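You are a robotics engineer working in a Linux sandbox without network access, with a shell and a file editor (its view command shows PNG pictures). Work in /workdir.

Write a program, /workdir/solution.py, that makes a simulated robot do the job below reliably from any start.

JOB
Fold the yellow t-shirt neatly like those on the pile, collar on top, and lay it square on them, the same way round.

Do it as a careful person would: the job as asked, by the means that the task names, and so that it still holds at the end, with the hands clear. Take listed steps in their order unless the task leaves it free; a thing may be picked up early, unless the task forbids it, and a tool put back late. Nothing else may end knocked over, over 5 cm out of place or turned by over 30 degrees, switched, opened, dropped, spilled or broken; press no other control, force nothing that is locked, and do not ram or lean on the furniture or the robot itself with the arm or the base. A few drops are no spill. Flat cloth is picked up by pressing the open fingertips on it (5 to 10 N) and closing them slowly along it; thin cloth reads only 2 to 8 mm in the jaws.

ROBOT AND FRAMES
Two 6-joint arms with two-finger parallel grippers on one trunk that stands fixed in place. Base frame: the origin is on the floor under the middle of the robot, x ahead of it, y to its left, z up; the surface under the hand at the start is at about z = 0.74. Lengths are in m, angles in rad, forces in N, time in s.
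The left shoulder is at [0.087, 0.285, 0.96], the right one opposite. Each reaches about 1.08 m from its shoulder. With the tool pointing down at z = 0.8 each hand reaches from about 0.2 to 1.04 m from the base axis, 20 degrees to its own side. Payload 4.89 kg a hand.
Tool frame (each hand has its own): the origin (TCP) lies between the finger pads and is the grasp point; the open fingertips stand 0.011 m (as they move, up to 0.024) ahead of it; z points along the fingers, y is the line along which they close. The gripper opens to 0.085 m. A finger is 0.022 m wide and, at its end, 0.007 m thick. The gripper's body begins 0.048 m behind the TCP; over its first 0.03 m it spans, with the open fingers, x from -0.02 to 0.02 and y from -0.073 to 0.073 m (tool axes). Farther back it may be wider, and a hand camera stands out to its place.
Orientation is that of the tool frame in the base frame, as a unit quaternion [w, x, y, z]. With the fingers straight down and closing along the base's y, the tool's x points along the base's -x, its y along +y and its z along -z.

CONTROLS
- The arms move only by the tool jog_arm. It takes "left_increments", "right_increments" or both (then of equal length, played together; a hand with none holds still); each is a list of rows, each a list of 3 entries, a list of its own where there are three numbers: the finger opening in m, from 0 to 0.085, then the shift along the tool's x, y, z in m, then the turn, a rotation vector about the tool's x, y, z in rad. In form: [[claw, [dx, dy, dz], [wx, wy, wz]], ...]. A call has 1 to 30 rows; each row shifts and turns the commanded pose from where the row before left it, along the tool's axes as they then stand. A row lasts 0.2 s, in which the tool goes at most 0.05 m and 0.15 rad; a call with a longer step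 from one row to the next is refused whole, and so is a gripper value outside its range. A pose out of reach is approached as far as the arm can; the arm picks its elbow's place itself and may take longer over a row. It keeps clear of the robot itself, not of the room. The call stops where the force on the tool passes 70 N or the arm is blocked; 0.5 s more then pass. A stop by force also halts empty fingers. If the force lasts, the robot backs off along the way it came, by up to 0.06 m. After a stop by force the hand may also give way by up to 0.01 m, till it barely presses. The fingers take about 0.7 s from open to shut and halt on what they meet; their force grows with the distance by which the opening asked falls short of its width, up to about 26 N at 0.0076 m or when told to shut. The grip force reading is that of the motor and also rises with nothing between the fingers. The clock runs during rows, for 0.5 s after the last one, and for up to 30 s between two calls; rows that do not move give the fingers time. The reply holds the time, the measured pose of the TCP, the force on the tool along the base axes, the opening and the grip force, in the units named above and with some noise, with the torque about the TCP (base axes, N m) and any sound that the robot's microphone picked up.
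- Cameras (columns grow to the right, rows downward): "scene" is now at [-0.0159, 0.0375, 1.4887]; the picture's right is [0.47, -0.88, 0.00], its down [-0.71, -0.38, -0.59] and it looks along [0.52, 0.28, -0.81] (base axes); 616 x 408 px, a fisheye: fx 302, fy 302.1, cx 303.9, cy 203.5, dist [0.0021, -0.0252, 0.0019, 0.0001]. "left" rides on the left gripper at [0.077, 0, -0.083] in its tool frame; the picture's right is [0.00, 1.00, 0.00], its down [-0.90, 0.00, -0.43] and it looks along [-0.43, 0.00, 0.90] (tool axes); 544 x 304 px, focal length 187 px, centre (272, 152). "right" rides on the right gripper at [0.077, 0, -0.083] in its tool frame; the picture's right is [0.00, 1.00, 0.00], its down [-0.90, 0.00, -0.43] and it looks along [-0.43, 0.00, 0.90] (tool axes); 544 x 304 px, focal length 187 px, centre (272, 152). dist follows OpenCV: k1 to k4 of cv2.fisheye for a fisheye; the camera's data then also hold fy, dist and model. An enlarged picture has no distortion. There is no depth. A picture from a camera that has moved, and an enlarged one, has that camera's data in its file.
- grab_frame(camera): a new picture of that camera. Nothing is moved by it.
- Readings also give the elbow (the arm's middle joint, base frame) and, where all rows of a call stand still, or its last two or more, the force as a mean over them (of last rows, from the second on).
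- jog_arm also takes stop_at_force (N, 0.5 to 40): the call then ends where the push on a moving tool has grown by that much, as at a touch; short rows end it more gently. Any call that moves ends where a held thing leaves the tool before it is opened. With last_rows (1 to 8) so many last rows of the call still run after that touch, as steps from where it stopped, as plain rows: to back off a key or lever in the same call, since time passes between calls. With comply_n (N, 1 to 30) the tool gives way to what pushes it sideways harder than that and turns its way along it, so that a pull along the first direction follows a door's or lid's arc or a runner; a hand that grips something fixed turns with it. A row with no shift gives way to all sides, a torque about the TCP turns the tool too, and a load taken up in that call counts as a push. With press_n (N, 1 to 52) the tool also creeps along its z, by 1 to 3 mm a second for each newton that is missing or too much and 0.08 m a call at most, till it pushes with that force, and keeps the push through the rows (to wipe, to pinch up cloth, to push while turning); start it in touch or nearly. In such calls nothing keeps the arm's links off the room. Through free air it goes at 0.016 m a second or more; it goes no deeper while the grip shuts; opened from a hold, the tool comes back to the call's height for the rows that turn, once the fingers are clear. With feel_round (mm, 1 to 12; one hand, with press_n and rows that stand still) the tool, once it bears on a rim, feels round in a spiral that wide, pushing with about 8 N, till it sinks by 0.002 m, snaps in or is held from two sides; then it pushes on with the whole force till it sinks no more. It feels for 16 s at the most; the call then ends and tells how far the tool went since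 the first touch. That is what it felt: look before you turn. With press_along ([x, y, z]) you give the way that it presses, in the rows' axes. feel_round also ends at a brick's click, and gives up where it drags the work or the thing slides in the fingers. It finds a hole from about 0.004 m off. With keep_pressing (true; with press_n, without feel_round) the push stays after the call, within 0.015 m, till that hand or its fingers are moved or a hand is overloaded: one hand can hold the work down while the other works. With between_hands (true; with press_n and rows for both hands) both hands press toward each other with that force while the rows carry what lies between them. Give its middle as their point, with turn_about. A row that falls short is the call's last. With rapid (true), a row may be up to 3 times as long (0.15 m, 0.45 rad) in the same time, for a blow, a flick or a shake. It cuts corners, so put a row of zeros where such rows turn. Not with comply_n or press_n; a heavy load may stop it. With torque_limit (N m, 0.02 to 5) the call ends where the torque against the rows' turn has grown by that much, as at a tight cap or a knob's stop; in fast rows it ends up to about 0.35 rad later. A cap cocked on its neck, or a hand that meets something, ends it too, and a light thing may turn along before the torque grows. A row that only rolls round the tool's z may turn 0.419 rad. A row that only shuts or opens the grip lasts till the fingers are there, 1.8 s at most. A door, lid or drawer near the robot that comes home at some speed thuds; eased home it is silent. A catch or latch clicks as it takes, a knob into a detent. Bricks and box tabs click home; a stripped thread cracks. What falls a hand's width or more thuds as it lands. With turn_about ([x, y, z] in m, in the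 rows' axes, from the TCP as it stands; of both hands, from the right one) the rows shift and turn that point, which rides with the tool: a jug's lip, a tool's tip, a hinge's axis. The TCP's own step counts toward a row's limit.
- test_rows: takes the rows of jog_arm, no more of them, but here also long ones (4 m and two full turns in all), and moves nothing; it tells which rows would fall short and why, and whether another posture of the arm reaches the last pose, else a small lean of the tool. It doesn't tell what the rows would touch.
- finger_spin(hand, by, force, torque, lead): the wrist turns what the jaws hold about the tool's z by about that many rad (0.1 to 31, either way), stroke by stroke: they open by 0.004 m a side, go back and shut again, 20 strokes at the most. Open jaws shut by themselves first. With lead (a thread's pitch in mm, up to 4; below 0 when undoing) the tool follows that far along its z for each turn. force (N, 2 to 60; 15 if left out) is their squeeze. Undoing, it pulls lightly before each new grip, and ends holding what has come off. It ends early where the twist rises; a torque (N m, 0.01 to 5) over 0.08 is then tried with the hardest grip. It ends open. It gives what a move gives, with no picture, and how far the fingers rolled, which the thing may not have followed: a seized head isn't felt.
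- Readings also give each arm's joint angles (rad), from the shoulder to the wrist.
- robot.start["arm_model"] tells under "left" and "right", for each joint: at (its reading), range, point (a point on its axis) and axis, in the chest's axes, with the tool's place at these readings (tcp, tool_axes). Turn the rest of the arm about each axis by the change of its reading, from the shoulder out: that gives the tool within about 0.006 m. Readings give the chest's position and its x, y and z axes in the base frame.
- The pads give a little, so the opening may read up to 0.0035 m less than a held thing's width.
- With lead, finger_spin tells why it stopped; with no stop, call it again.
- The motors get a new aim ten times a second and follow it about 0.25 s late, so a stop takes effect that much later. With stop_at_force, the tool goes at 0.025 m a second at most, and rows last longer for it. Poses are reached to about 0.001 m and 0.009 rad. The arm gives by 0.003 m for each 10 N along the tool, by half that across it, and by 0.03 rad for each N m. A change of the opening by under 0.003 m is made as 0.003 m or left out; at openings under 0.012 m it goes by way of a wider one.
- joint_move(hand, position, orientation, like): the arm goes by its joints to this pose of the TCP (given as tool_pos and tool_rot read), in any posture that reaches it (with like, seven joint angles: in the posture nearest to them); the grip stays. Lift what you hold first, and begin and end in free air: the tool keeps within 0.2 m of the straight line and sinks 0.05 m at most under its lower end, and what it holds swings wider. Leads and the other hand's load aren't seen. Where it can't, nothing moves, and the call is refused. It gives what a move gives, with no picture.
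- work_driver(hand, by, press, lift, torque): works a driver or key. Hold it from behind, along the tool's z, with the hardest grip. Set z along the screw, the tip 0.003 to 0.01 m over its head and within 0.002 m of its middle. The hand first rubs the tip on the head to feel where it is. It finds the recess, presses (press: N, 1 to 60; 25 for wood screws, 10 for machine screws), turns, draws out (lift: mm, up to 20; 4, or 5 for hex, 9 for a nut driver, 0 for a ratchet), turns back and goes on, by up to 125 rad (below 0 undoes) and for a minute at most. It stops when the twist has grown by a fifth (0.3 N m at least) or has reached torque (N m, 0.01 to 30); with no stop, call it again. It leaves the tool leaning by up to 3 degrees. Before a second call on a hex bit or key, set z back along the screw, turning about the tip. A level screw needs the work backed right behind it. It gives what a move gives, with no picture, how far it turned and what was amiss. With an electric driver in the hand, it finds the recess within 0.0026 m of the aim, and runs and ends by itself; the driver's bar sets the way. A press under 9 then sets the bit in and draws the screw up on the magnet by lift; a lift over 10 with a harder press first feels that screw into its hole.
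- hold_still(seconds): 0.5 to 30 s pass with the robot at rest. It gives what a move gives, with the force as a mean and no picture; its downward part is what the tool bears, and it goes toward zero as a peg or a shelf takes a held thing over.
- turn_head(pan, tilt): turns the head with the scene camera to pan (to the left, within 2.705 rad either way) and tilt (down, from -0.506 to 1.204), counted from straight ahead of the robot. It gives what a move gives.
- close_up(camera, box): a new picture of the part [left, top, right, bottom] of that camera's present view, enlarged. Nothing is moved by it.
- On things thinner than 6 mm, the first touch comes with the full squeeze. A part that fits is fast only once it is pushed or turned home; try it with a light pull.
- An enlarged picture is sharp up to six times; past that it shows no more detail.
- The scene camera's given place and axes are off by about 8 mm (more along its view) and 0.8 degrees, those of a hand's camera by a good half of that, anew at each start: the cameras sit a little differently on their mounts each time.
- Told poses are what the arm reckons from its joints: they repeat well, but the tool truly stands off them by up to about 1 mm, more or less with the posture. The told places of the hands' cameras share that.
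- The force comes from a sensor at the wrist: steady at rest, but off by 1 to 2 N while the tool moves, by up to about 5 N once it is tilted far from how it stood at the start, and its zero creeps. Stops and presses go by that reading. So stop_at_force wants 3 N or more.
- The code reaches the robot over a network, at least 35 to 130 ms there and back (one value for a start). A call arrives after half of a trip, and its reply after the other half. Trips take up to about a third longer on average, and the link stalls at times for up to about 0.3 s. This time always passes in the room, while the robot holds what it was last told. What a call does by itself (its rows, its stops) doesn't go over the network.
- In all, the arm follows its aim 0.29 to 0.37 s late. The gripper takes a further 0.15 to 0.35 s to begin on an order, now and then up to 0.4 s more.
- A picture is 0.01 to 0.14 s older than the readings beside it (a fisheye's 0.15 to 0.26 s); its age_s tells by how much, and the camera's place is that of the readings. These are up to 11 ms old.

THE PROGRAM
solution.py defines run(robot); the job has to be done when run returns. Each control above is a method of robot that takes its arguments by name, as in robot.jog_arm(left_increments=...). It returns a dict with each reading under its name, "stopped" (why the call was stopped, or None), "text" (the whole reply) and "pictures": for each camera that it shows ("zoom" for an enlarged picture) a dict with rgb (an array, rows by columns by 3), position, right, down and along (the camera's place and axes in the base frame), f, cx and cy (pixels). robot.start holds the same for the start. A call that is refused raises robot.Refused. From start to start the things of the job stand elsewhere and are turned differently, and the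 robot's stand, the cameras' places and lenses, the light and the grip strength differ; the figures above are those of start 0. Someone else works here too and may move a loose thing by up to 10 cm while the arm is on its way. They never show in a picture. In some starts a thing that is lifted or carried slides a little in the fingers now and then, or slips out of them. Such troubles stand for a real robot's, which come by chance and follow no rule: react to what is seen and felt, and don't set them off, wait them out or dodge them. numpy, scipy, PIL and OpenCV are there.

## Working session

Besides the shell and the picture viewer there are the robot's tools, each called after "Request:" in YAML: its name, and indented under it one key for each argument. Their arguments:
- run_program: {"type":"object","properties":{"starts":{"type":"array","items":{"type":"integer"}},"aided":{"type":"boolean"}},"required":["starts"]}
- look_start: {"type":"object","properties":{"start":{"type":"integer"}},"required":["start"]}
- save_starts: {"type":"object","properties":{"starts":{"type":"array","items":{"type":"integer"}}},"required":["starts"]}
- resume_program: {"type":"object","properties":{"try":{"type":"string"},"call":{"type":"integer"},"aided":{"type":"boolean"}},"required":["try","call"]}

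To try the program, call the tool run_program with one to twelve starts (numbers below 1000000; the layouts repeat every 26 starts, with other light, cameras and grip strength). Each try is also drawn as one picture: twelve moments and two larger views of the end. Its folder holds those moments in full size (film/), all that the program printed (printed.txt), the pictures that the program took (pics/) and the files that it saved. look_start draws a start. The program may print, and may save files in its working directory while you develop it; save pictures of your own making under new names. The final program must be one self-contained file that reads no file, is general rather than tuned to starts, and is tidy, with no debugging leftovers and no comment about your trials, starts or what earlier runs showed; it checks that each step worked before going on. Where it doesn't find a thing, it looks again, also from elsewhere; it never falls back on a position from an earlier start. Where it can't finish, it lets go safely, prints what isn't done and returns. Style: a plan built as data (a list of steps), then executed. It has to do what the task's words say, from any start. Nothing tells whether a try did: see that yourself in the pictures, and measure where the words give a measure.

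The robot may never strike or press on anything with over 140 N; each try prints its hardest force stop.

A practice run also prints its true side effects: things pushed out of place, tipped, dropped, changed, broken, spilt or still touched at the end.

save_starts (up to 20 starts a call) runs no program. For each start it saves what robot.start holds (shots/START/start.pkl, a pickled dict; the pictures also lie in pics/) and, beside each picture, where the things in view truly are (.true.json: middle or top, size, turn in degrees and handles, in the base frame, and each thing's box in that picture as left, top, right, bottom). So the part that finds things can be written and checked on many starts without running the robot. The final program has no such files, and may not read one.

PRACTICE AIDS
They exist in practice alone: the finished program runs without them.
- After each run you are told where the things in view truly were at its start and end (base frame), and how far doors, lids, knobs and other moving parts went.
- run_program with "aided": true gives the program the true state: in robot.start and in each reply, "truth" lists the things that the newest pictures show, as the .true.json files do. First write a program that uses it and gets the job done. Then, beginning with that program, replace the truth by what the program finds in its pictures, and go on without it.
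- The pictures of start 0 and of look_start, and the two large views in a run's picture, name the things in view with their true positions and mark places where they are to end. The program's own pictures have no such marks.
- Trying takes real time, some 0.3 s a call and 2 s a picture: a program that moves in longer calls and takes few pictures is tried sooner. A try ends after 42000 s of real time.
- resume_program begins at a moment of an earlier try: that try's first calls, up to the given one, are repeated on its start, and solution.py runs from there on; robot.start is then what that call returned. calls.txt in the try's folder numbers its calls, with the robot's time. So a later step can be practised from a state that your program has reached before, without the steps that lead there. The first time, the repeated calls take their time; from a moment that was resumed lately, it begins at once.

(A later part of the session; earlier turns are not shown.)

```bash
cd /workdir; wc -l src/*.py; cat build.sh; cat src/a_motion.py
```

```text
  312 src/a_motion.py
  154 src/b_vision.py
  224 src/c_shirt.py
  165 src/d_tracks.py
  409 src/e_job.py
 1264 total
#!/bin/bash
# build.sh            -> the clean program
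# build.sh dev [x.py] -> with the development tail (and an experiment)
cd /workdir
cat src/[a-e]_*.py > solution.py
if [ "$1" = dev ]; then cat dev/tail.py >> solution.py; [ -n "$2" ] && cat "$2" >> solution.py; fi
python3 -c "exec(open('solution.py').read()); print('built', len(open('solution.py').readlines()))"
import itertools
from collections import namedtuple

import cv2
import numpy as np
from scipy.ndimage import gaussian_filter, gaussian_filter1d, map_coordinates, maximum_filter, maximum_filter1d
from scipy.spatial.transform import Rotation

TABLE_Z = 0.74
UP = np.array([0.0, 0.0, 1.0])
SIDE = {"left": 1, "right": -1}


class Trouble(Exception):
    """A step did not work."""


class Missed(Trouble):
    """The fingers got no hold, so the shirt has not been moved by them."""


def unit(v):
    return np.asarray(v, float) / max(np.linalg.norm(v), 1e-9)


def bearing(v):
    return np.arctan2(v[1], v[0])


def along(angle):
    return np.array([np.cos(angle), np.sin(angle)])


def left_of(v):
    return np.array([-v[1], v[0]])


def wrap(angle):
    return (angle + np.pi) % (2 * np.pi) - np.pi


class Frame:
    """A place on the table with a direction; u runs along it and v to its left."""

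    def __init__(self, origin, direction):
        self.origin, self.u = np.asarray(origin, float), unit(direction)
        self.v = left_of(self.u)

    def place(self, u, v=0.0):
        return self.origin + np.multiply.outer(u, self.u) + np.multiply.outer(v, self.v)

    def measure(self, places):
        return (places - self.origin) @ self.u, (places - self.origin) @ self.v


# ---------------------------------------------------------------- the arms
# A pose is [x, y, z, yaw, lean x, lean y, opening]: the place of the fingertips, the turn
# about the vertical, and the horizontal vector (rad) toward which the fingers lean.

FINGERTIP = 0.024
UPPER_ARM, FOREARM, WRIST_OFFSET, WRIST_LINK, HAND_LENGTH = 0.425, 0.392, 0.134, 0.1, 0.266
STRETCH, FOLD = 0.805, 0.17
ROLL_LIMIT = 2.95
FINGERS_DOWN = np.diag([-1.0, 1.0, -1.0])


def pose(xy, height, yaw, lean=(0, 0), opening=0.0):
    """Fingertips at xy and this high over the table."""
    return np.array([xy[0], xy[1], TABLE_Z + height, yaw, lean[0], lean[1], opening])


def jaw_yaw(closing):
    """The yaw at which the fingers close along this direction."""
    return bearing(closing) - np.pi / 2


def swing(lean):
    return Rotation.from_rotvec([lean[1], -lean[0], 0]).as_matrix()


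def tool_axes(p):
    c, s = np.cos(p[3]), np.sin(p[3])
    return swing(p[4:6]) @ np.array([[c, -s, 0], [s, c, 0], [0, 0, 1]]) @ FINGERS_DOWN


def arm_base(hand):
    return np.array([0.06, 0.42 * SIDE[hand], 0.96])


class Posture:
    """How an arm stands, elbow up, when its hand is at a pose."""

    def __init__(self, hand, p):
        self.hand, self.p, self.axes = hand, p, tool_axes(p)
        fingers = self.axes[:, 2]
        self.wrist = p[:3] - HAND_LENGTH * fingers
        d = self.wrist - arm_base(hand)
        out = np.sqrt(max(d[0] ** 2 + d[1] ** 2 - WRIST_OFFSET ** 2, 1e-6))
        self.heading = bearing(d) + SIDE[hand] * np.arctan2(WRIST_OFFSET, out)
        self.ahead = np.append(along(self.heading), 0)
        self.across = np.append(left_of(self.ahead), 0)
        self.link = unit(np.cross(fingers, self.across))
        self.span = np.array([out, d[2]]) - WRIST_LINK * np.array([self.link @ self.ahead, self.link[2]])
        self.stretch = np.hypot(*self.span)
        self.strain = max(0, self.stretch - STRETCH, FOLD - self.stretch)
        back = -self.axes[:, 0]
        roll = np.arctan2(np.cross(back, self.link) @ fingers, self.link @ back)
        self.roll = p[3] - self.heading + wrap(roll - p[3] + self.heading)

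    def spheres(self):
        """The arm as rows of centre and radius; the last two rows are the fingers."""
        inward = -SIDE[self.hand] * self.across
        d = np.clip(self.stretch, 0.05, UPPER_ARM + FOREARM - 1e-4)
        rise = bearing(self.span) + np.arccos((UPPER_ARM ** 2 + d ** 2 - FOREARM ** 2) / (2 * UPPER_ARM * d))
        base = arm_base(self.hand)
        elbow = base + UPPER_ARM * (np.cos(rise) * self.ahead + np.sin(rise) * UP)
        knuckle = self.wrist - WRIST_LINK * self.link
        x, y, z = self.axes.T
        tip, half = self.p[:3], 0.036 + 0.2 * self.p[6]
        links = [(base + 0.138 * inward, elbow + 0.138 * inward, 0.055, 8),
                 (elbow + 0.02 * inward, elbow + 0.15 * inward, 0.057, 4),
                 (elbow, knuckle - 0.127 * inward, 0.04, 10),
                 (knuckle - 0.147 * inward, knuckle, 0.042, 5),
                 (knuckle, self.wrist + 0.01 * self.link, 0.042, 4),
                 (self.wrist - 0.02 * z, tip - 0.125 * z, 0.042, 6),
                 (tip - 0.12 * z + 0.06 * x, tip - 0.115 * z + 0.085 * x, 0.03, 2),
                 (tip - 0.14 * z - 0.04 * x, tip - 0.12 * z - 0.04 * x, 0.02, 2),
                 (tip - 0.08 * z - half * y, tip - 0.08 * z + half * y, 0.02, 4),
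                 (tip - 0.02 * z - self.p[6] / 2 * y, tip - 0.02 * z + self.p[6] / 2 * y, 0.013, 2)]
        return np.vstack([np.column_stack([np.linspace(a, b, n), np.full(n, r)]) for a, b, r, n in links])


def within_reach(hand, p):
    """The pose with the least added lean that lets the arm reach it, its fingertips not below the table."""
    outward = unit(p[:2] - arm_base(hand)[:2]) * (-1 if Posture(hand, p).stretch < FOLD else 1)
    best, least = p, np.inf
    for extra in np.arange(0, 1.25, 0.04):
        q = p.copy()
        q[4:6] += extra * outward
        strain = Posture(hand, q).strain
        if strain < least:
            best, least = q, strain
        if strain == 0:
            break
    best[2] = max(best[2], TABLE_Z + abs(tool_axes(best)[2, :2]) @ [0.008, 0.014])
    return best


def first_shut(track):
    return next(index for index, p in enumerate(track) if p[6] == 0)


def reached(hand, track):
    """The track brought within reach, and turned so that both fingertips touch alike where the hand must lean to pinch."""
    grip, turn = track[first_shut(track)], 0.0
    lean = within_reach(hand, grip)[4:6]
    if np.linalg.norm(lean - grip[4:6]) > 0.05 and np.linalg.norm(grip[4:6]) < 0.5:
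        askew, allowed = wrap(2 * (bearing(lean) - grip[3])) / 2, np.arcsin(min(0.1 / np.linalg.norm(lean), 1))
        turn = askew - np.clip(askew, -allowed, allowed)
    return np.array([within_reach(hand, p) for p in track]) + np.eye(7)[3] * turn


def gap_between(a, b):
    return (np.linalg.norm(a[:, None, :3] - b[None, :, :3], axis=2) - a[:, None, 3] - b[None, :, 3]).min()


def fill_in(start, tracks, step):
    """Poses at even, short steps through the tracks (hand: poses), the hands keeping time."""
    rows = {hand: [start[hand]] for hand in tracks}
    for targets in zip(*tracks.values()):
        count = 1
        for hand, q in zip(tracks, targets):
            p = rows[hand][-1]
            turn = Rotation.from_matrix(tool_axes(p).T @ tool_axes(q)).magnitude()
            turn = max(turn, abs(q[3] - p[3]))
            count = max(count, (np.linalg.norm(q[:3] - p[:3]) + FINGERTIP * turn) / step, turn / 0.125)
        for hand, q in zip(tracks, targets):
            between = np.linspace(rows[hand][-1], q, int(np.ceil(count)) + 1)[1:]
            between[:, 6] = q[6]
            rows[hand].extend(between)
    return {hand: poses[1:] for hand, poses in rows.items()}


class Arms:
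    """Moves the hands through poses, clear of each other and of the room."""

    def __init__(self, robot):
        self.robot = robot
        self.wall = None  # a frame that points into it
        self.at = {}
        self.take_readings(robot.start)
        for hand in SIDE:
            self.at[hand][6] = min(self.width[hand], 0.085) if self.width[hand] > 0.015 else 0.0

    def take_readings(self, reply):
        self.reply = reply
        self.width = {hand: reply[hand + "_grip_width"] for hand in SIDE}
        for hand in SIDE:
            w, x, y, z = reply[hand + "_tool_rot"]
            axes = Rotation.from_quat([x, y, z, w]).as_matrix()
            lean = unit(axes[:2, 2]) * np.arccos(np.clip(-axes[2, 2], -1, 1))
            yaw = bearing(-(swing(lean).T @ axes)[:, 0])
            opening = self.at[hand][6] if hand in self.at else 0.0
            p = np.r_[reply[hand + "_tool_pos"] + FINGERTIP * axes[:, 2], yaw, lean, opening]
            p[3] -= 2 * np.pi * np.round(Posture(hand, p).roll / (2 * np.pi))
            self.at[hand] = p

    def move(self, tracks, step=0.045):
        """Play the tracks (hand: poses); raise Trouble where the robot stops short."""
        tracks = {hand: [within_reach(hand, p) for p in poses] for hand, poses in tracks.items()}
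        rows = fill_in(self.at, tracks, step)
        steps = {hand: self.increments(self.at[hand], poses) for hand, poses in rows.items()}
        for first in range(0, len(next(iter(rows.values()))), 30):
            part = {hand: poses[first:first + 30] for hand, poses in rows.items()}
            reply = self.robot.jog_arm(**{hand + "_increments": steps[hand][first:first + 30] for hand in part})
            for hand, poses in part.items():
                self.at[hand][6] = poses[-1][6]
            self.take_readings(reply)
            if reply["stopped"]:
                raise Trouble(f"the move was stopped: {reply['stopped']}")
            for hand, poses in part.items():
                idle = poses[-1][6] > 0 and poses[-1][2] > TABLE_Z + 0.1
                if np.linalg.norm(self.at[hand][:3] - poses[-1][:3]) > (0.06 if idle else 0.015):
                    raise Trouble(f"the {hand} hand fell short")
                if abs(reply[hand + "_wrist_force"][2]) > 3:
                    self.at[hand] = poses[-1].copy()  # in touch the arm gives, but its aim stays

    def feel_down(self, hand, p):
        """Lower a hand toward a pose till it touches something; tell where it then stands."""
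        start = self.at[hand]
        rows = self.increments(start, fill_in(self.at, {hand: [p]}, 0.02)[hand])
        self.take_readings(self.robot.jog_arm(**{hand + "_increments": rows}, stop_at_force=5))
        return self.at[hand]

    @staticmethod
    def increments(start, poses):
        rows = []
        for p, q in zip([start] + poses, poses):
            a, b = tool_axes(p), tool_axes(q)
            shift = a.T @ (q[:3] - FINGERTIP * b[:, 2] - p[:3] + FINGERTIP * a[:, 2])
            rows.append([float(q[6]), shift.tolist(), Rotation.from_matrix(a.T @ b).as_rotvec().tolist()])
        return rows

    def fault(self, poses):
        """How far (m, roughly) these poses of both hands are from being safe and reachable."""
        postures = [Posture(hand, p) for hand, p in poses.items()]
        bodies = [posture.spheres() for posture in postures]
        total = max(0, 0.03 - gap_between(*bodies))
        for posture, body in zip(postures, bodies):
            total += posture.strain + 0.1 * max(0, abs(posture.roll) - ROLL_LIMIT)
            total += self.intrusion(body)
        return total

    def intrusion(self, body, margin=0.0):
        """How far an arm's spheres sink into the table, or come nearer to the wall than the margin."""
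        depth = max(0, TABLE_Z + 0.003 - (body[:-2, 2] - body[:-2, 3]).min())
        if self.wall is not None:
            depth += max(0, (self.wall.measure(body[12:, :2])[0] + body[12:, 3]).max() + margin)
        return depth

    def rest_pose(self, hand):
        return pose([0.36, 0.31 * SIDE[hand]], 0.26, 0.0, opening=self.at[hand][6])

    def assign(self, tracks, hands=None):
        """Choose for each track the hand and the way round that suit it best."""
        choices = []
        for chosen in [hands] if hands else itertools.permutations(SIDE, len(tracks)):
            variants = []
            for hand, track in zip(chosen, tracks):
                poses = reached(hand, track)
                rolls = [Posture(hand, p).roll for p in poses]
                turns = (max(rolls) + min(rolls)) / 2 / np.pi
                variants.append([poses - np.eye(7)[3] * np.pi * k for k in (np.floor(turns), np.floor(turns) + 1)])
            for option in itertools.product(*variants):
                option = dict(zip(chosen, option))
                resting = {hand: self.rest_pose(hand) for hand in SIDE}
                fault = max(self.fault({**resting, **dict(zip(option, poses))}) for poses in zip(*option.values()))
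                effort = sum(np.linalg.norm(poses[:, 4:6], axis=1).mean()
                             + 0.1 * abs(Posture(hand, poses[0]).roll)
                             + np.linalg.norm(poses[:, :2] - arm_base(hand)[:2], axis=1).mean()
                             for hand, poses in option.items())
                choices.append((100 * fault + effort, fault, option))
        _, fault, option = min(choices, key=lambda choice: choice[0])
        return option, fault

    def travel(self, goals, staying=()):
        """Go through free air to the goals; a hand without one goes to rest, unless it is staying."""
        rest = {hand: self.rest_pose(hand) for hand in SIDE if hand not in staying}
        goals = {hand: within_reach(hand, p) for hand, p in {**rest, **goals}.items()}
        singly = [[{hand: goals[hand]} for hand in order] for order in itertools.permutations(goals)]
        routes = [[goals]] + singly
        routes += [[{hand: rest[hand]}] + route for hand in rest for route in routes]
        routes += [[{hand: rest[hand]} for hand in order] + route
                   for order in itertools.permutations(rest) for route in [[goals]] + singly]
        best, least = None, np.inf
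        for route in routes:
            now, fault = dict(self.at), 0
            for leg in route:
                rows = fill_in(now, {hand: [p] for hand, p in leg.items()}, 0.045)
                for poses in zip(*rows.values()):
                    now.update(zip(rows, poses))
                    fault = max(fault, self.fault(now))
            if fault < least - 0.002:
                best, least = route, fault
            if least < 0.004:
                break
        if least > 0.025:
            raise Trouble("no clear way for the arms")
        for leg in best:
            leg = {hand: [p] for hand, p in leg.items() if np.abs(p - self.at[hand]).max() > 0.012}
            if leg:
                self.move(leg)
```

```bash
cd /workdir; cat src/b_vision.py
```

```text
# ---------------------------------------------------------------- pictures

SPACING = 0.002


def project(picture, points):
    """Column and row at which a picture shows these points."""
    x, y, z = np.moveaxis((points - picture["position"]) @ camera_axes(picture).T, -1, 0)
    if picture.get("model") == "fisheye":
        radius = np.hypot(x, y) + 1e-9
        angle = np.minimum(np.arctan2(radius, z), 1.5)
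        scale = angle * np.polyval([*picture["dist"][::-1], 1], angle ** 2) / radius
    else:
        scale = 1 / np.maximum(z, 1e-3)
    return picture["cx"] + picture["f"] * scale * x, picture["cy"] + picture.get("fy", picture["f"]) * scale * y


def camera_axes(picture):
    return np.array([picture[axis] for axis in ("right", "down", "along")])


def mount_error(picture, tcp, axes, opening):
    """How far a hand's camera is from its told place, along its own axes, by where it sees the dark finger pads."""
    shade = np.log(cv2.GaussianBlur(picture["rgb"].astype(np.float32).sum(2), (0, 0), 0.6) + 30)
    rim = np.vstack([[[0.008 * s, 0.011, 0, 1], [-0.011, 0.011 * s - 0.004, -1, 0]]
                     for s in np.linspace(-1, 1, 7)])  # x and z on a pad's rim, and the way out of it

    def shade_at(margin, shifts):
        pads = [np.insert(rim[:, :2] + margin * rim[:, 2:], 1, side * opening / 2, axis=1) for side in (1, -1)]
        points = tcp + np.vstack(pads) @ axes.T - (shifts @ camera_axes(picture))[:, None]
        return map_coordinates(shade, project(picture, points)[::-1], order=1)

    best = np.zeros(3)
    for step, count, margin, least in ((0.002, 12, 0.003, 0.55), (0.0004, 10, 0.001, 0.3)):
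        shifts = best + step * np.array(list(itertools.product(range(-count, count + 1), repeat=3)))
        contrast = np.tanh(shade_at(margin, shifts) - shade_at(-margin, shifts)).mean(1)
        if contrast.max() < least:
            return None
        best = shifts[np.argmax(contrast)]
    return best


def grown(mask, cells):
    """The mask grown by so many cells, or shrunk by a negative number."""
    if cells < 0:
        return ~grown(~mask, -cells)
    return cv2.distanceTransform((~mask).astype(np.uint8), cv2.DIST_L2, cv2.DIST_MASK_PRECISE) <= cells


def border(mask):
    """The outer border of the mask's largest patch, anticlockwise, as columns and rows."""
    contours, _ = cv2.findContours(mask.astype(np.uint8), cv2.RETR_EXTERNAL, cv2.CHAIN_APPROX_NONE)
    if not contours:
        return np.zeros((0, 2), np.int32)
    return max(contours, key=cv2.contourArea)[::-1, 0]


def largest_patch(mask, convex=False):
    """The mask's largest patch with its holes filled."""
    patch, cells = np.zeros(mask.shape, np.uint8), border(mask)
    if len(cells):
        cv2.fillPoly(patch, [cv2.convexHull(cells.copy()) if convex else cells.copy()], 1)
    return patch > 0


class Map:
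    """Pictures redrawn as one view from straight above; columns run along x and rows along y."""

    def __init__(self, pictures, centre, half, height=0.004, cell=0.0015):
        self.pictures, self.height, self.cell = pictures, height, cell
        self.corner = np.asarray(centre, float) - half
        ticks = np.arange(0, 2 * half, cell)
        self.xy = self.corner + np.dstack(np.meshgrid(ticks, ticks))
        points = np.dstack([self.xy, np.full(self.xy.shape[:2], TABLE_Z + height)])
        total, weights = np.zeros(points.shape, np.float32), np.zeros(points.shape[:2], np.float32)
        for picture in pictures:
            column, row = (a.astype(np.float32) for a in project(picture, points))
            rows, columns = picture["rgb"].shape[:2]
            margin = np.minimum(np.minimum(column, columns - 1 - column), np.minimum(row, rows - 1 - row))
            weight = (np.maximum(margin, 0) / 100) ** 4
            total += weight[..., None] * cv2.remap(picture["rgb"], column, row, cv2.INTER_CUBIC)
            weights += weight
        self.seen = weights > 0
        self.rgb = total / np.maximum(weights, 1e-20)[..., None]
        red, green, blue = np.moveaxis(cv2.GaussianBlur(self.rgb, (0, 0), 0.7), 2, 0)
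        self.yellow = (green - blue > 0.28 * green + 2) & (green > 0.62 * red)
        self.red = (red > 1.5 * green + 5) & (red > 1.4 * blue)
        self.blue = (blue > 1.06 * red) & (blue > 50)
        self.pale = ~self.yellow & (blue < 1.04 * red) & (blue > 0.8 * red) & (red > 90)

    def at(self, layer, xy):
        """What a layer holds at these places; beyond the map, what it holds at its rim."""
        cells = np.round((np.asarray(xy) - self.corner) / self.cell).astype(int).clip(0, len(layer) - 1)
        return layer[cells[..., 1], cells[..., 0]]

    def grown(self, mask, distance):
        return grown(mask, distance / self.cell)

    def area(self, mask):
        return mask.sum() * self.cell ** 2

    def seams(self, cloth):
        """Thin dark lines on the cloth, from 0 (none) to 1 (plain)."""
        shade = np.log(np.maximum(self.rgb[..., 0] + self.rgb[..., 1], 0) + 5)
        xx, yy, xy = (gaussian_filter(shade, 0.0016 / self.cell, order) for order in ((0, 2), (2, 0), (1, 1)))
        valley = (xx + yy) / 2 + np.hypot((xx - yy) / 2, xy)
        inner = self.grown(cloth, -0.004)
        grain = np.median(abs(xx - yy)[inner]) if inner.any() else 1.0
        return maximum_filter(np.clip((valley / grain - 2.5) / 2.5, 0, 1) * inner, 3)

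    def outline(self, mask):
        """The border of a patch as evenly spaced places, anticlockwise."""
        places = gaussian_filter1d(self.corner + self.cell * border(mask), 1.0, axis=0, mode="wrap")
        places = np.vstack([places, places[:1]])
        run = np.r_[0, np.cumsum(np.linalg.norm(np.diff(places, axis=0), axis=1))]
        return np.column_stack([np.interp(np.arange(0, run[-1], SPACING), run, c) for c in places.T])


class Room:
    """The table top, the heap and the pile, from a wide view."""

    def __init__(self, pictures):
        self.map = view = Map(pictures, [0.8, 0.0], 1.2, height=0.0, cell=0.005)
        blue = view.grown(view.grown(view.blue & (view.xy[..., 0] > 0.15), -0.02), 0.02)
        labels = cv2.connectedComponents(blue.astype(np.uint8))[1]
        ahead = blue & (np.linalg.norm(view.xy - [0.7, 0], axis=2) < 0.5)
        top = largest_patch(blue & (labels == np.argmax(np.bincount(labels[ahead], minlength=1))))
        self.table = largest_patch(view.grown(view.grown(top, 0.25), -0.25)) & largest_patch(top, convex=True)
        inside = view.grown(self.table, -0.015)
        shirt, pile = (largest_patch(view.grown(view.grown(mask & inside, -0.01), 0.01))
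                       for mask in (view.yellow, view.red))
        self.shirt, self.pile = (self.place_of(mask, least) for mask, least in ((shirt, 0.006), (pile, 0.02)))
        self.inset = np.subtract(*(cv2.distanceTransform(mask.astype(np.uint8), cv2.DIST_L2, 5)
                                   for mask in (self.table, ~self.table))) * view.cell

    def place_of(self, mask, least_area, height=0.04):
        if self.map.area(mask) < least_area:
            return None
        eye = np.array(self.map.pictures[0]["position"])
        return eye[:2] + (self.map.xy[mask].mean(0) - eye[:2]) * (1 - height / (eye[2] - TABLE_Z))

    def margin(self, places):
        """How far each place lies inside the table's edge."""
        return self.map.at(self.inset, places)

    def work_place(self, direction):
        """The middle of the nearest place with room for the spread shirt, its collar toward this direction."""
        shape = [(u, side * v) for u, v in ((-0.215, 0.16), (0.09, 0.2), (0.22, 0.12)) for side in (1, -1)]
        middles = np.dstack(np.meshgrid(np.arange(0.58, 0.9, 0.01), np.arange(-0.3, 0.3, 0.01))).reshape(-1, 2)
        rim = middles[:, None] + Frame([0, 0], direction).place(*np.transpose(shape))
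        room = np.minimum(self.margin(rim), np.linalg.norm(rim - self.pile, axis=-1) - 0.19).min(1)
        return middles[np.argmin(20 * np.maximum(0.035 - room, 0) + middles[:, 0] + 0.3 * abs(middles[:, 1]))]
```

```bash
cd /workdir; cat src/c_shirt.py
```

```text
# ---------------------------------------------------------------- the shirt and the pile

LENGTH, HALF_WIDTH = 0.43, 0.157
# A place to pinch at the outline, the way out of the cloth there, and how far it is below the shirt's end.
Grip = namedtuple("Grip", "place outward drop")


def neckline(view, seams, frame, half_width, depths):
    """How plainly the two arcs of a front neckline show below the frame's origin, from 0 to 1."""
    sweep = np.linspace(-0.9, 0.9, 41)
    best = 0.0
    for depth, skew, power in itertools.product(depths, np.linspace(-0.012, 0.012, 7), (2, 2.6)):
        sag = 1 - abs(sweep) ** power
        arcs = [frame.place(-(depth + rib) * sag, (half_width + 0.8 * rib) * sweep + skew * sag) for rib in (0, 0.015)]
        best = max(best, view.at(seams, np.vstack(arcs)).mean())
    return best


def straight_line(x, y):
    """Slope and offset of the line that most of these points follow."""
    first, second = np.triu_indices(len(x), max(len(x) // 4, 1))
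    slope = np.median((y[second] - y[first]) / (x[second] - x[first]))
    return slope, np.median(y - slope * x)


class Collar:
    """A hollow of the outline between two corners, and the log odds that it is the collar."""

    def __init__(self, shirt, right, left):
        view, outline, count = shirt.view, shirt.outline, len(shirt.outline)
        self.ends = {1: left, -1: right}
        chord = outline[left] - outline[right]
        width = np.linalg.norm(chord)
        self.frame = Frame((outline[left] + outline[right]) / 2, -left_of(chord))
        hollow = (right + np.arange((left - right) % count + 1)) % count
        middle = hollow[len(hollow) // 6:-(len(hollow) // 6)]
        rib = max(view.at(shirt.seams, outline[middle] - depth * shirt.normals[middle]).mean()
                  for depth in np.arange(0.011, 0.0175, 0.001))
        u, v = self.frame.measure(outline[hollow])
        arc = 1 - (2 * v / width) ** 2
        depth = -(u @ arc) / (arc @ arc)
        roughness = np.sqrt(np.mean((u + depth * arc) ** 2))
        shoulders = -self.frame.measure(outline[[(left + 15) % count, right - 15]])[0]
        u, v = self.frame.measure(view.xy)
        printed = (shirt.disc & (abs(u + 0.135) < 0.05) & (abs(v) < 0.05)).any()
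        self.face_up = printed or neckline(view, shirt.seams, self.frame, width / 2, np.arange(0.04, 0.075, 0.003)) > 0.46
        self.odds = (6.7 * rib + 1.5 * printed + 180 * min(depth, 0.014) - 1060 * roughness
                     - 80 * abs(width - 0.102) - 34 * abs(shoulders - 0.022).sum() - 3.4)


class Shirt:
    """The shirt as one view from above shows it."""

    def __init__(self, view, mask):
        self.view, self.mask, self.area = view, mask, view.area(mask)
        self.cells = view.xy[mask]
        self.middle = self.cells.mean(0)
        self.seams = view.seams(mask & view.yellow)
        self.disc = view.grown(view.pale & largest_patch(mask, convex=True), -0.007)  # of the print on its chest
        self.outline = view.outline(mask)
        tangents = np.roll(self.outline, -5, 0) - np.roll(self.outline, 5, 0)
        self.normals = -left_of(tangents.T).T / np.maximum(np.linalg.norm(tangents, axis=1), 1e-9)[:, None]

    def flaps(self):
        """What sticks out of the shirt, as tip and outward direction, the largest first."""
        view = self.view
        bulk = view.grown(view.grown(self.mask, -0.04), 0.04)
        if not bulk.any():
            bulk = view.grown(self.mask, -0.015)
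        reach = cv2.distanceTransform((~bulk).astype(np.uint8), cv2.DIST_L2, 5) * view.cell
        count, labels = cv2.connectedComponents((self.mask & (reach > 0.003)).astype(np.uint8))
        found = []
        for label in range(1, count):
            flap = labels == label
            tip = view.xy[flap & (reach > reach[flap].max() - 0.003)].mean(0)
            near = self.cells[np.linalg.norm(self.cells - tip, axis=1) < 0.05]
            found.append((reach[flap].sum(), tip, unit(tip - near.mean(0))))
        return [(tip, outward) for _, tip, outward in sorted(found, key=lambda flap: -flap[0])]

    def hollows(self):
        """Pairs of outline indices: two corners, a collar's width apart, with a hollow between them."""
        outline, count = self.outline, len(self.outline)
        before, after = outline - np.roll(outline, 4, 0), np.roll(outline, -4, 0) - outline
        bend = wrap(bearing(after.T) - bearing(before.T))
        corners = np.flatnonzero((bend > 0.25) & (bend == maximum_filter1d(bend, 7, mode="wrap")))
        for first, second in itertools.permutations(corners, 2):
            steps, chord = (second - first) % count, outline[second] - outline[first]
            width = np.linalg.norm(chord)
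            if 0.07 < width < 0.125 and steps * SPACING < 1.5 * width:
                depth = (outline[(first + np.arange(steps)) % count] - outline[first]) @ left_of(chord / width)
                if depth.min() > -0.004 and 0.004 < depth.max() < 0.04:
                    yield first, second

    def collar(self, expected=None):
        """The collar, if it lies free at the outline; the nearer to where it is expected, the poorer a likeness will do."""
        def odds(collar):
            if expected is None:
                return collar.odds
            return collar.odds + np.interp(np.linalg.norm(collar.frame.origin - expected), [0.04, 0.06, 0.15], [3, 0, -3])

        best = max((Collar(self, *ends) for ends in self.hollows()), key=odds, default=None)
        return best if best and odds(best) > -1 else None

    def edge_pinch(self, index, inset):
        """The place a little inside the outline at this index, and the outward direction there."""
        index %= len(self.outline)
        return self.outline[index] - inset * self.normals[index], self.normals[index]

    def extent(self, frame, side, stations, band=0.005):
        """How far the cloth reaches to one side of the frame's axis at each station along it."""
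        u, v = frame.measure(self.cells)
        return np.array([np.max(side * v[abs(u - station) < band], initial=-1.0) for station in stations])

    def side_edge(self, frame, side, stations):
        """The straight line that one side mostly follows, as slope and offset in the frame."""
        return straight_line(stations, side * self.extent(frame, side, stations))


class Spread:
    """How nearly the shirt lies like a flat one; top is the middle of its top edge and points away from the hem."""

    def __init__(self, shirt, top):
        self.shirt = shirt
        u, v = top.measure(shirt.outline)
        corners = [shirt.outline[np.argmax(side * v - u)] for side in (1, -1)]
        hem, across = np.mean(corners, 0), corners[0] - corners[1]
        self.frame = frame = Frame(hem, top.origin - hem)
        self.length = np.linalg.norm(top.origin - hem)
        self.hem_width = np.linalg.norm(across)
        self.skew = abs(unit(across) @ frame.u)
        self.tilt = abs(top.v @ frame.u)
        self.body = {side: shirt.extent(frame, side, np.arange(0.03, 0.24, 0.01)).min() for side in (1, -1)}
        self.sleeve = {side: shirt.extent(frame, side, np.arange(0.26, 0.42, 0.01)).max() for side in (1, -1)}
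        ends = Frame(hem, frame.v)
        self.shoulder = {side: self.length - shirt.extent(ends, -1, [0.105 * side])[0] for side in (1, -1)}
        u, v = frame.measure(shirt.view.xy)
        panel = (abs(v) < 0.085) & (u > 0.04) & (u < self.length - 0.05)
        self.creases = np.mean(shirt.seams[panel] > 0.9) if panel.any() else 1.0
        self.drawn_out = self.length > 0.37 and self.hem_width > 0.06 and self.skew < 0.45 and shirt.area > 0.07

    def flaw(self):
        """The worst departure from lying flat; up to 1 is good enough to fold."""
        return max(abs(self.length - LENGTH) / 0.027,
                   (2 * HALF_WIDTH - self.hem_width) / 0.035, self.skew / 0.1, self.tilt / 0.15,
                   (HALF_WIDTH - min(self.body.values())) / 0.025, max(self.shoulder.values()) / 0.045,
                   self.creases / 0.04)

    def top_grips(self):
        """Grips on the top edge: on a sleeve where that lies out, else on the shoulder."""
        u, v = self.frame.measure(self.shirt.outline)
        grips = {}
        for side in (1, -1):
            lateral, drop = (0.18, 0.065) if self.sleeve[side] > HALF_WIDTH + 0.03 else (0.135, 0.05)
            index = np.argmin(abs(side * v - lateral) + 3 * np.maximum(self.length - u - drop, 0))
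            grips[side] = Grip(*self.shirt.edge_pinch(index, 0.012), np.clip(self.length - u[index], 0, drop))
        return grips


class Pack:
    """The folded shirt as a rectangle; its frame lies in its middle and points to the end that its print is farther from."""

    def __init__(self, shirt):
        hull = cv2.convexHull(shirt.outline.astype(np.float32))[:, 0]
        if not shirt.disc.any():
            raise Trouble("the front of the shirt is not on top")
        centre, _, angle = cv2.minAreaRect(hull)
        disc = shirt.view.xy[shirt.disc].mean(0)
        frame = Frame(centre, max(along(np.radians(angle + np.arange(0, 360, 90))).T, key=lambda way: way @ (centre - disc)))
        for _ in range(2):
            fold = frame.measure(hull)[0].min()
            hem = np.median(shirt.extent(Frame(frame.origin, frame.v), -1, np.linspace(-0.07, 0.07, 15)))
            stations = np.linspace(fold + 0.03, hem - 0.02, 15)
            (slope, left), (other_slope, right) = (shirt.side_edge(frame, side, stations) for side in (1, -1))
            frame = Frame(frame.place((fold + hem) / 2, (left + right) / 2), frame.u + (slope + other_slope) / 2 * frame.v)
        self.frame, self.length, self.width = frame, hem - fold, left - right
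        u, v = frame.measure(hull)
        self.sticking_out = max(abs(v).max() - self.width / 2, u.max() - self.length / 2)
        self.fill = cv2.contourArea(hull) / (np.ptp(u) * np.ptp(v))

    def flaw(self, pile):
        """The worst departure from a shirt of the pile, which looks a little smaller for its round edges; up to 1 is neat."""
        return max(abs(self.length - pile.length - 0.006) / 0.02, abs(self.width - pile.width - 0.006) / 0.02,
                   self.sticking_out / 0.015, (1 - self.fill) / 0.18)

    def misfit(self, pile):
        """How far its edges are, at the worst, from those of the pile."""
        signs = np.array([[1, 1, -1, -1], [1, -1, -1, 1]])
        corners = self.frame.place(*signs * [[self.length / 2], [self.width / 2]])
        return abs(pile.frame.measure(corners) - signs * [[pile.length / 2 + 0.003], [pile.width / 2 + 0.003]]).max()


class Pile:
    """The folded shirt on top of the pile; its frame points from its middle to its collar."""

    def __init__(self, pictures, near, top=None):
        self.top = top or self.height_by_parallax(pictures, near)
        view = Map(pictures[-1:], near, 0.3, self.top - 0.008)
        mask = self.patch(view, near)
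        if view.area(mask) < 0.025 or (mask & view.grown(~view.seen, 0.005)).any():
            raise Trouble("the pile is not in full view")
        centre, sides, angle = cv2.minAreaRect(view.outline(mask).astype(np.float32))
        self.width, self.length = sorted(sides)
        axis = along(np.radians(angle + 90 * (sides[1] > sides[0])))
        seams = view.seams(mask)
        self.scores = [max(neckline(view, seams, Frame(centre + (self.length / 2 - setback) * way, way), half_width,
                                    np.arange(0.03, 0.07, 0.003))
                           for setback in (0, 0.008) for half_width in (0.04, 0.045, 0.05)) for way in (axis, -axis)]
        self.frame = Frame(centre, axis if self.scores[0] > self.scores[1] else -axis)
        self.pictures = pictures

    @staticmethod
    def patch(view, near):
        red = view.red & view.grown(view.grown(view.blue, 0.16), -0.16) & (np.linalg.norm(view.xy - near, axis=2) < 0.27)
        return largest_patch(view.grown(view.grown(red, -0.006), 0.006))

    def height_by_parallax(self, pictures, near):
        """The height at which the pictures agree best about where the pile is."""
        heights, misfits = np.arange(0.01, 0.12, 0.004), []
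        for height in heights:
            first, second = (self.patch(Map([picture], near, 0.3, height, 0.003), near) for picture in pictures)
            misfits.append((first ^ second).sum() / max((first | second).sum(), 1))
        return heights[np.argmin(misfits)] + 0.008
```

```bash
cd /workdir; cat src/d_tracks.py
```

```text
# ---------------------------------------------------------------- ways of handling cloth
# A track is one hand's list of poses: it hovers, takes hold, carries, lets go and rises.

BITE, SCOOP_LEAN = 0.021, 0.9
TOW = 0.18  # a folded shirt drawn by a corner turns about a point this far behind the grip
SLEW, LAG = 0.085, 0.007  # it trails this much nearer to lengthwise than its diagonal, and this much farther behind
REACH = 1.098


def view_pose(hand, spot, height=0.0, distance=0.35):
    """The most upright pose from which the hand's camera has this spot in the middle of its free view."""
    outward = unit(spot - arm_base(hand)[:2])
    poses = [pose(spot - distance * np.sin(lean) * outward, height + distance * np.cos(lean), 0, lean * outward, 0.085)
             for lean in np.arange(0, 1.2, 0.05)]
    return min(poses, key=lambda p: Posture(hand, p).strain)


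def pinch(place, yaw, opening, lean=(0, 0), hover=0.13):
    """Press the open fingertips on the cloth and close them along it."""
    return [pose(place, height, yaw, lean, opening) for height in (hover, 0.02, 0)] + [pose(place, 0, yaw, lean)]


def release(place, height, yaw, onward, lean=(0, 0), opening=0.025):
    """Set the cloth down, open, and wipe its pinched edge flat on the way out."""
    return [pose(place, height, yaw, lean), pose(place, height, yaw, lean, opening),
            pose(place + onward, height + 0.015, yaw, lean, opening), pose(place + onward, 0.13, yaw, lean, opening)]


def drag_out(tip, outward, line, turn, height):
    """Let the shirt hang free from one tip, turned by so much, then draw it out along the line."""
    grip, yaw = tip - 0.01 * outward, jaw_yaw(left_of(outward))
    turned = yaw + turn
    return [pinch(grip, yaw, 0.04, hover=0.15)
            + [pose(grip - 0.03 * outward, 0.24, yaw), pose((grip + line.origin) / 2, 0.44, yaw + turn / 2)]
            + [pose(line.origin, height, turned)] * 8
            + [pose(line.origin, 0.42, turned), pose(line.place(0.15), 0.26, turned), pose(line.place(0.41), 0.04, turned)]
            + release(line.place(0.44), 0.012, turned, 0.02 * line.u, opening=0.04)]


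def lay_out(grips, outward, flip, target, spread):
    """Let the shirt hang from two grips at one end and draw it out along the target; a flip of -1 turns it over."""
    held = Frame((grips[1].place + grips[-1].place) / 2, outward)
    turn = wrap(bearing(target.u) - bearing(flip * held.u))
    tracks = []
    for side, grip in grips.items():
        toe = wrap(bearing(grip.outward) - bearing(held.u))
        yaw, (ahead, aside) = jaw_yaw(held.u), held.measure(grip.place)
        length, end_yaw = LENGTH - grip.drop - 0.012, yaw + turn + flip * 0.6 * toe
        track = pinch(grip.place, yaw + toe, 0.03, -spread * side * held.v)
        for part, height in ((0, 0.1), (0.35, 0.27), (0.7, 0.39), (1, 0.47)):
            between = Frame((1 - part) * held.origin + part * target.origin, along(bearing(held.u) + part * turn))
            track.append(pose(between.place((1 - part) * ahead, aside), height - part * grip.drop,
                              (1 - part) * (yaw + toe) + part * end_yaw, -spread * side * between.v))
        lean = -spread * flip * side * target.v
        track += [pose(target.place(u, flip * aside), height, end_yaw, lean)
                  for u, height in ((0, length + 0.01), (0.12, length - 0.1), (length - 0.05, 0.05))]
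        tracks.append(track + release(target.place(length, flip * aside), 0.012, end_yaw, 0.025 * target.u, lean))
    return tracks


def fold_over(edge, inward, depth, hover):
    """Carry an edge in an arch over a fold line that lies so deep inside it."""
    grip, yaw, reach = edge + 0.012 * inward, jaw_yaw(inward), depth - 0.012
    arch = [pose(grip + reach * (1 - np.cos(angle)) * inward, 0.003 + 0.0045 * angle + 0.7 * reach * np.sin(angle), yaw)
            for angle in np.pi * np.array([0.2, 0.4, 0.6, 0.8])]
    return pinch(grip, yaw, 0.03, hover=hover) + arch + release(grip + 2 * reach * inward, 0.017, yaw, 0.025 * inward)


def fold_top_down(strip, length, tops, spread):
    """Both hands carry the top edge of the strip (lateral place: how far up it is there) down to its hem."""
    tracks, yaw = [], jaw_yaw(strip.u)
    for v, top in tops.items():
        start, end, lean = top - 0.016, length - top + 0.048, -spread * np.sign(v) * strip.v
        arch = [(start - 0.02, 0.04), (start - 0.1, 0.09), (end + 0.1, 0.09), (end + 0.03, 0.05)]
        tracks.append(pinch(strip.place(start, v), yaw, 0.04, lean)
                      + [pose(strip.place(u, v), height, yaw, lean) for u, height in arch]
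                      + release(strip.place(end, v), 0.028, yaw, -0.03 * strip.u, lean))
    return tracks


def corner_grip(pack, middle, side, inset):
    """The grip on the pack's fold so far from one end of it, and the way to draw it, were its middle at this frame."""
    way = bearing(middle.u) + side * (bearing([-pack.length, pack.width]) + SLEW)
    return Frame(middle.place(BITE - pack.length / 2, side * (pack.width / 2 - inset)), along(way))


def tow_path(start, goal, first, second, straight):
    """Places and headings of a grip that tows the pack from the start to the goal, on a curve and then straight."""
    begin, end = start.place(-TOW), goal.place(LAG - TOW - straight)
    controls = np.array([begin, begin + first * start.u, end - second * goal.u, end])
    t = np.linspace(0, 1, 200)[:, None] ** 2
    curve = np.hstack([(1 - t) ** 3, 3 * t * (1 - t) ** 2, 3 * t * t * (1 - t), t ** 3]) @ controls
    pivots = np.vstack([curve, goal.place(LAG - TOW - np.linspace(straight, 0, 20)[1:])])
    headings = np.unwrap(bearing(np.gradient(pivots, axis=0).T))
    places = pivots + TOW * along(headings).T
    run = np.r_[0, np.cumsum(np.linalg.norm(np.diff(places, axis=0), axis=1))]
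    stops = np.linspace(0, run[-1], int(run[-1] / 0.03) + 2)
    return np.column_stack([np.interp(stops, run, c) for c in places.T]), np.interp(stops, run, headings)


def best_tow_path(hand, pack, pile, side, room):
    """The gentlest path, for a grip near one end of the pack's fold, that stays on the table and in reach."""
    base = arm_base(hand)[:2]

    def overreach(path):
        return max(0, np.linalg.norm(path[0] - base, axis=1).max() - REACH)

    def cost(path):
        places, headings = path
        middles = places - 0.115 * along(headings).T
        near = np.linalg.norm(middles - pile.frame.origin, axis=1) < 0.27
        return (np.sum(np.diff(headings) ** 2 * (1 + 10 * near[1:])) + 0.01 * len(places)
                + 100 * overreach(path) + 30 * max(0, 0.13 - room.margin(middles).min()))

    for inset in np.arange(0.018, 0.043, 0.003):
        start, goal = (corner_grip(pack, middle, side, inset) for middle in (pack.frame, pile.frame))
        if np.linalg.norm(goal.origin - base) < REACH + 0.004:
            break
    handles = (0.01, 0.03, 0.06, 0.1, 0.15, 0.2, 0.3, 0.4)
    places, headings = min((tow_path(start, goal, *shape) for shape in itertools.product(handles, handles, (0.01, 0.06, 0.12))),
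                           key=cost)
    radii = np.linalg.norm(places - base, axis=1, keepdims=True)
    return base + (places - base) * np.minimum(REACH / radii, 1), headings


def towing_pose(arms, hand, place, height, heading, wanted):
    """The pose, with level fingertips, that comes nearest to pointing back at the towed pack, but for the wanted swerve."""
    choices = sorted(itertools.product(np.arange(-2.1, 2.11, 0.1), np.arange(-0.3, 1.21, 0.05)),
                     key=lambda choice: 1.5 * abs(choice[0] - wanted) + abs(choice[1] - SCOOP_LEAN))
    best, least = None, np.inf
    for swerve, tilt in choices:
        p = scoop_pose(place, height, heading + swerve, tilt)
        posture = Posture(hand, p)
        fault = max(0, posture.strain - 0.003)
        if fault < least - 0.001:
            fault += arms.intrusion(posture.spheres(), 0.02)
            if fault < least - 0.001:
                best, least = p, fault
        if least <= 0.001:
            break
    return best


def scoop_pose(place, height, backward, tilt=SCOOP_LEAN, opening=0.0):
    """One finger over the other, the hand standing off from its fingertips toward the bearing backward."""
    return pose(place, height, backward - np.pi / 2, -tilt * along(backward), opening)


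def tow_onto_pile(arms, hand, places, headings, pile):
    """Slide one finger under the pack's corner, turn as the hand must stand at the end, close, and draw it onto the pile."""
    swerve = 0.85 * max((towing_pose(arms, hand, place, pile.top + 0.035, heading, 0)[3] + np.pi / 2 - heading
                         for place, heading in zip(places[-5:], headings[-5:])), key=abs)
    crossing = pile.top + 0.042 + 0.013 * abs(swerve)  # held askew, more of the pack has to climb the pile's edge
    heights = np.interp(np.linalg.norm(places - places[-1], axis=1), [0, 0.065, 0.32, 0.42],
                        [pile.top + 0.021, crossing, crossing, 0.03])
    entry, opening = headings[0] + np.clip(swerve, -0.7, 0.7), 0.045
    low = (opening / 2 + 0.007) * np.sin(SCOOP_LEAN)
    track = [scoop_pose(places[0] + off * along(entry), height, entry, opening=opening)
             for off, height in ((0.05, 0.12), (0.05, low), (0.025, low), (0, low))]
    track += [scoop_pose(places[0], low, headings[0] + swerve, opening=jaws) for jaws in (opening, 0)]
    track += [towing_pose(arms, hand, *point, swerve) for point in zip(places[1:], heights[1:], headings[1:])]
    last, back = track[-1], 0.045 * along(headings[-1] + np.clip(swerve, -1.1, 1.1))
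    return [track + [last + [*shift, rise, 0, 0, 0, 0.03] for shift, rise in (([0, 0], 0.004), (back, 0.006), (back, 0.1))]]
```

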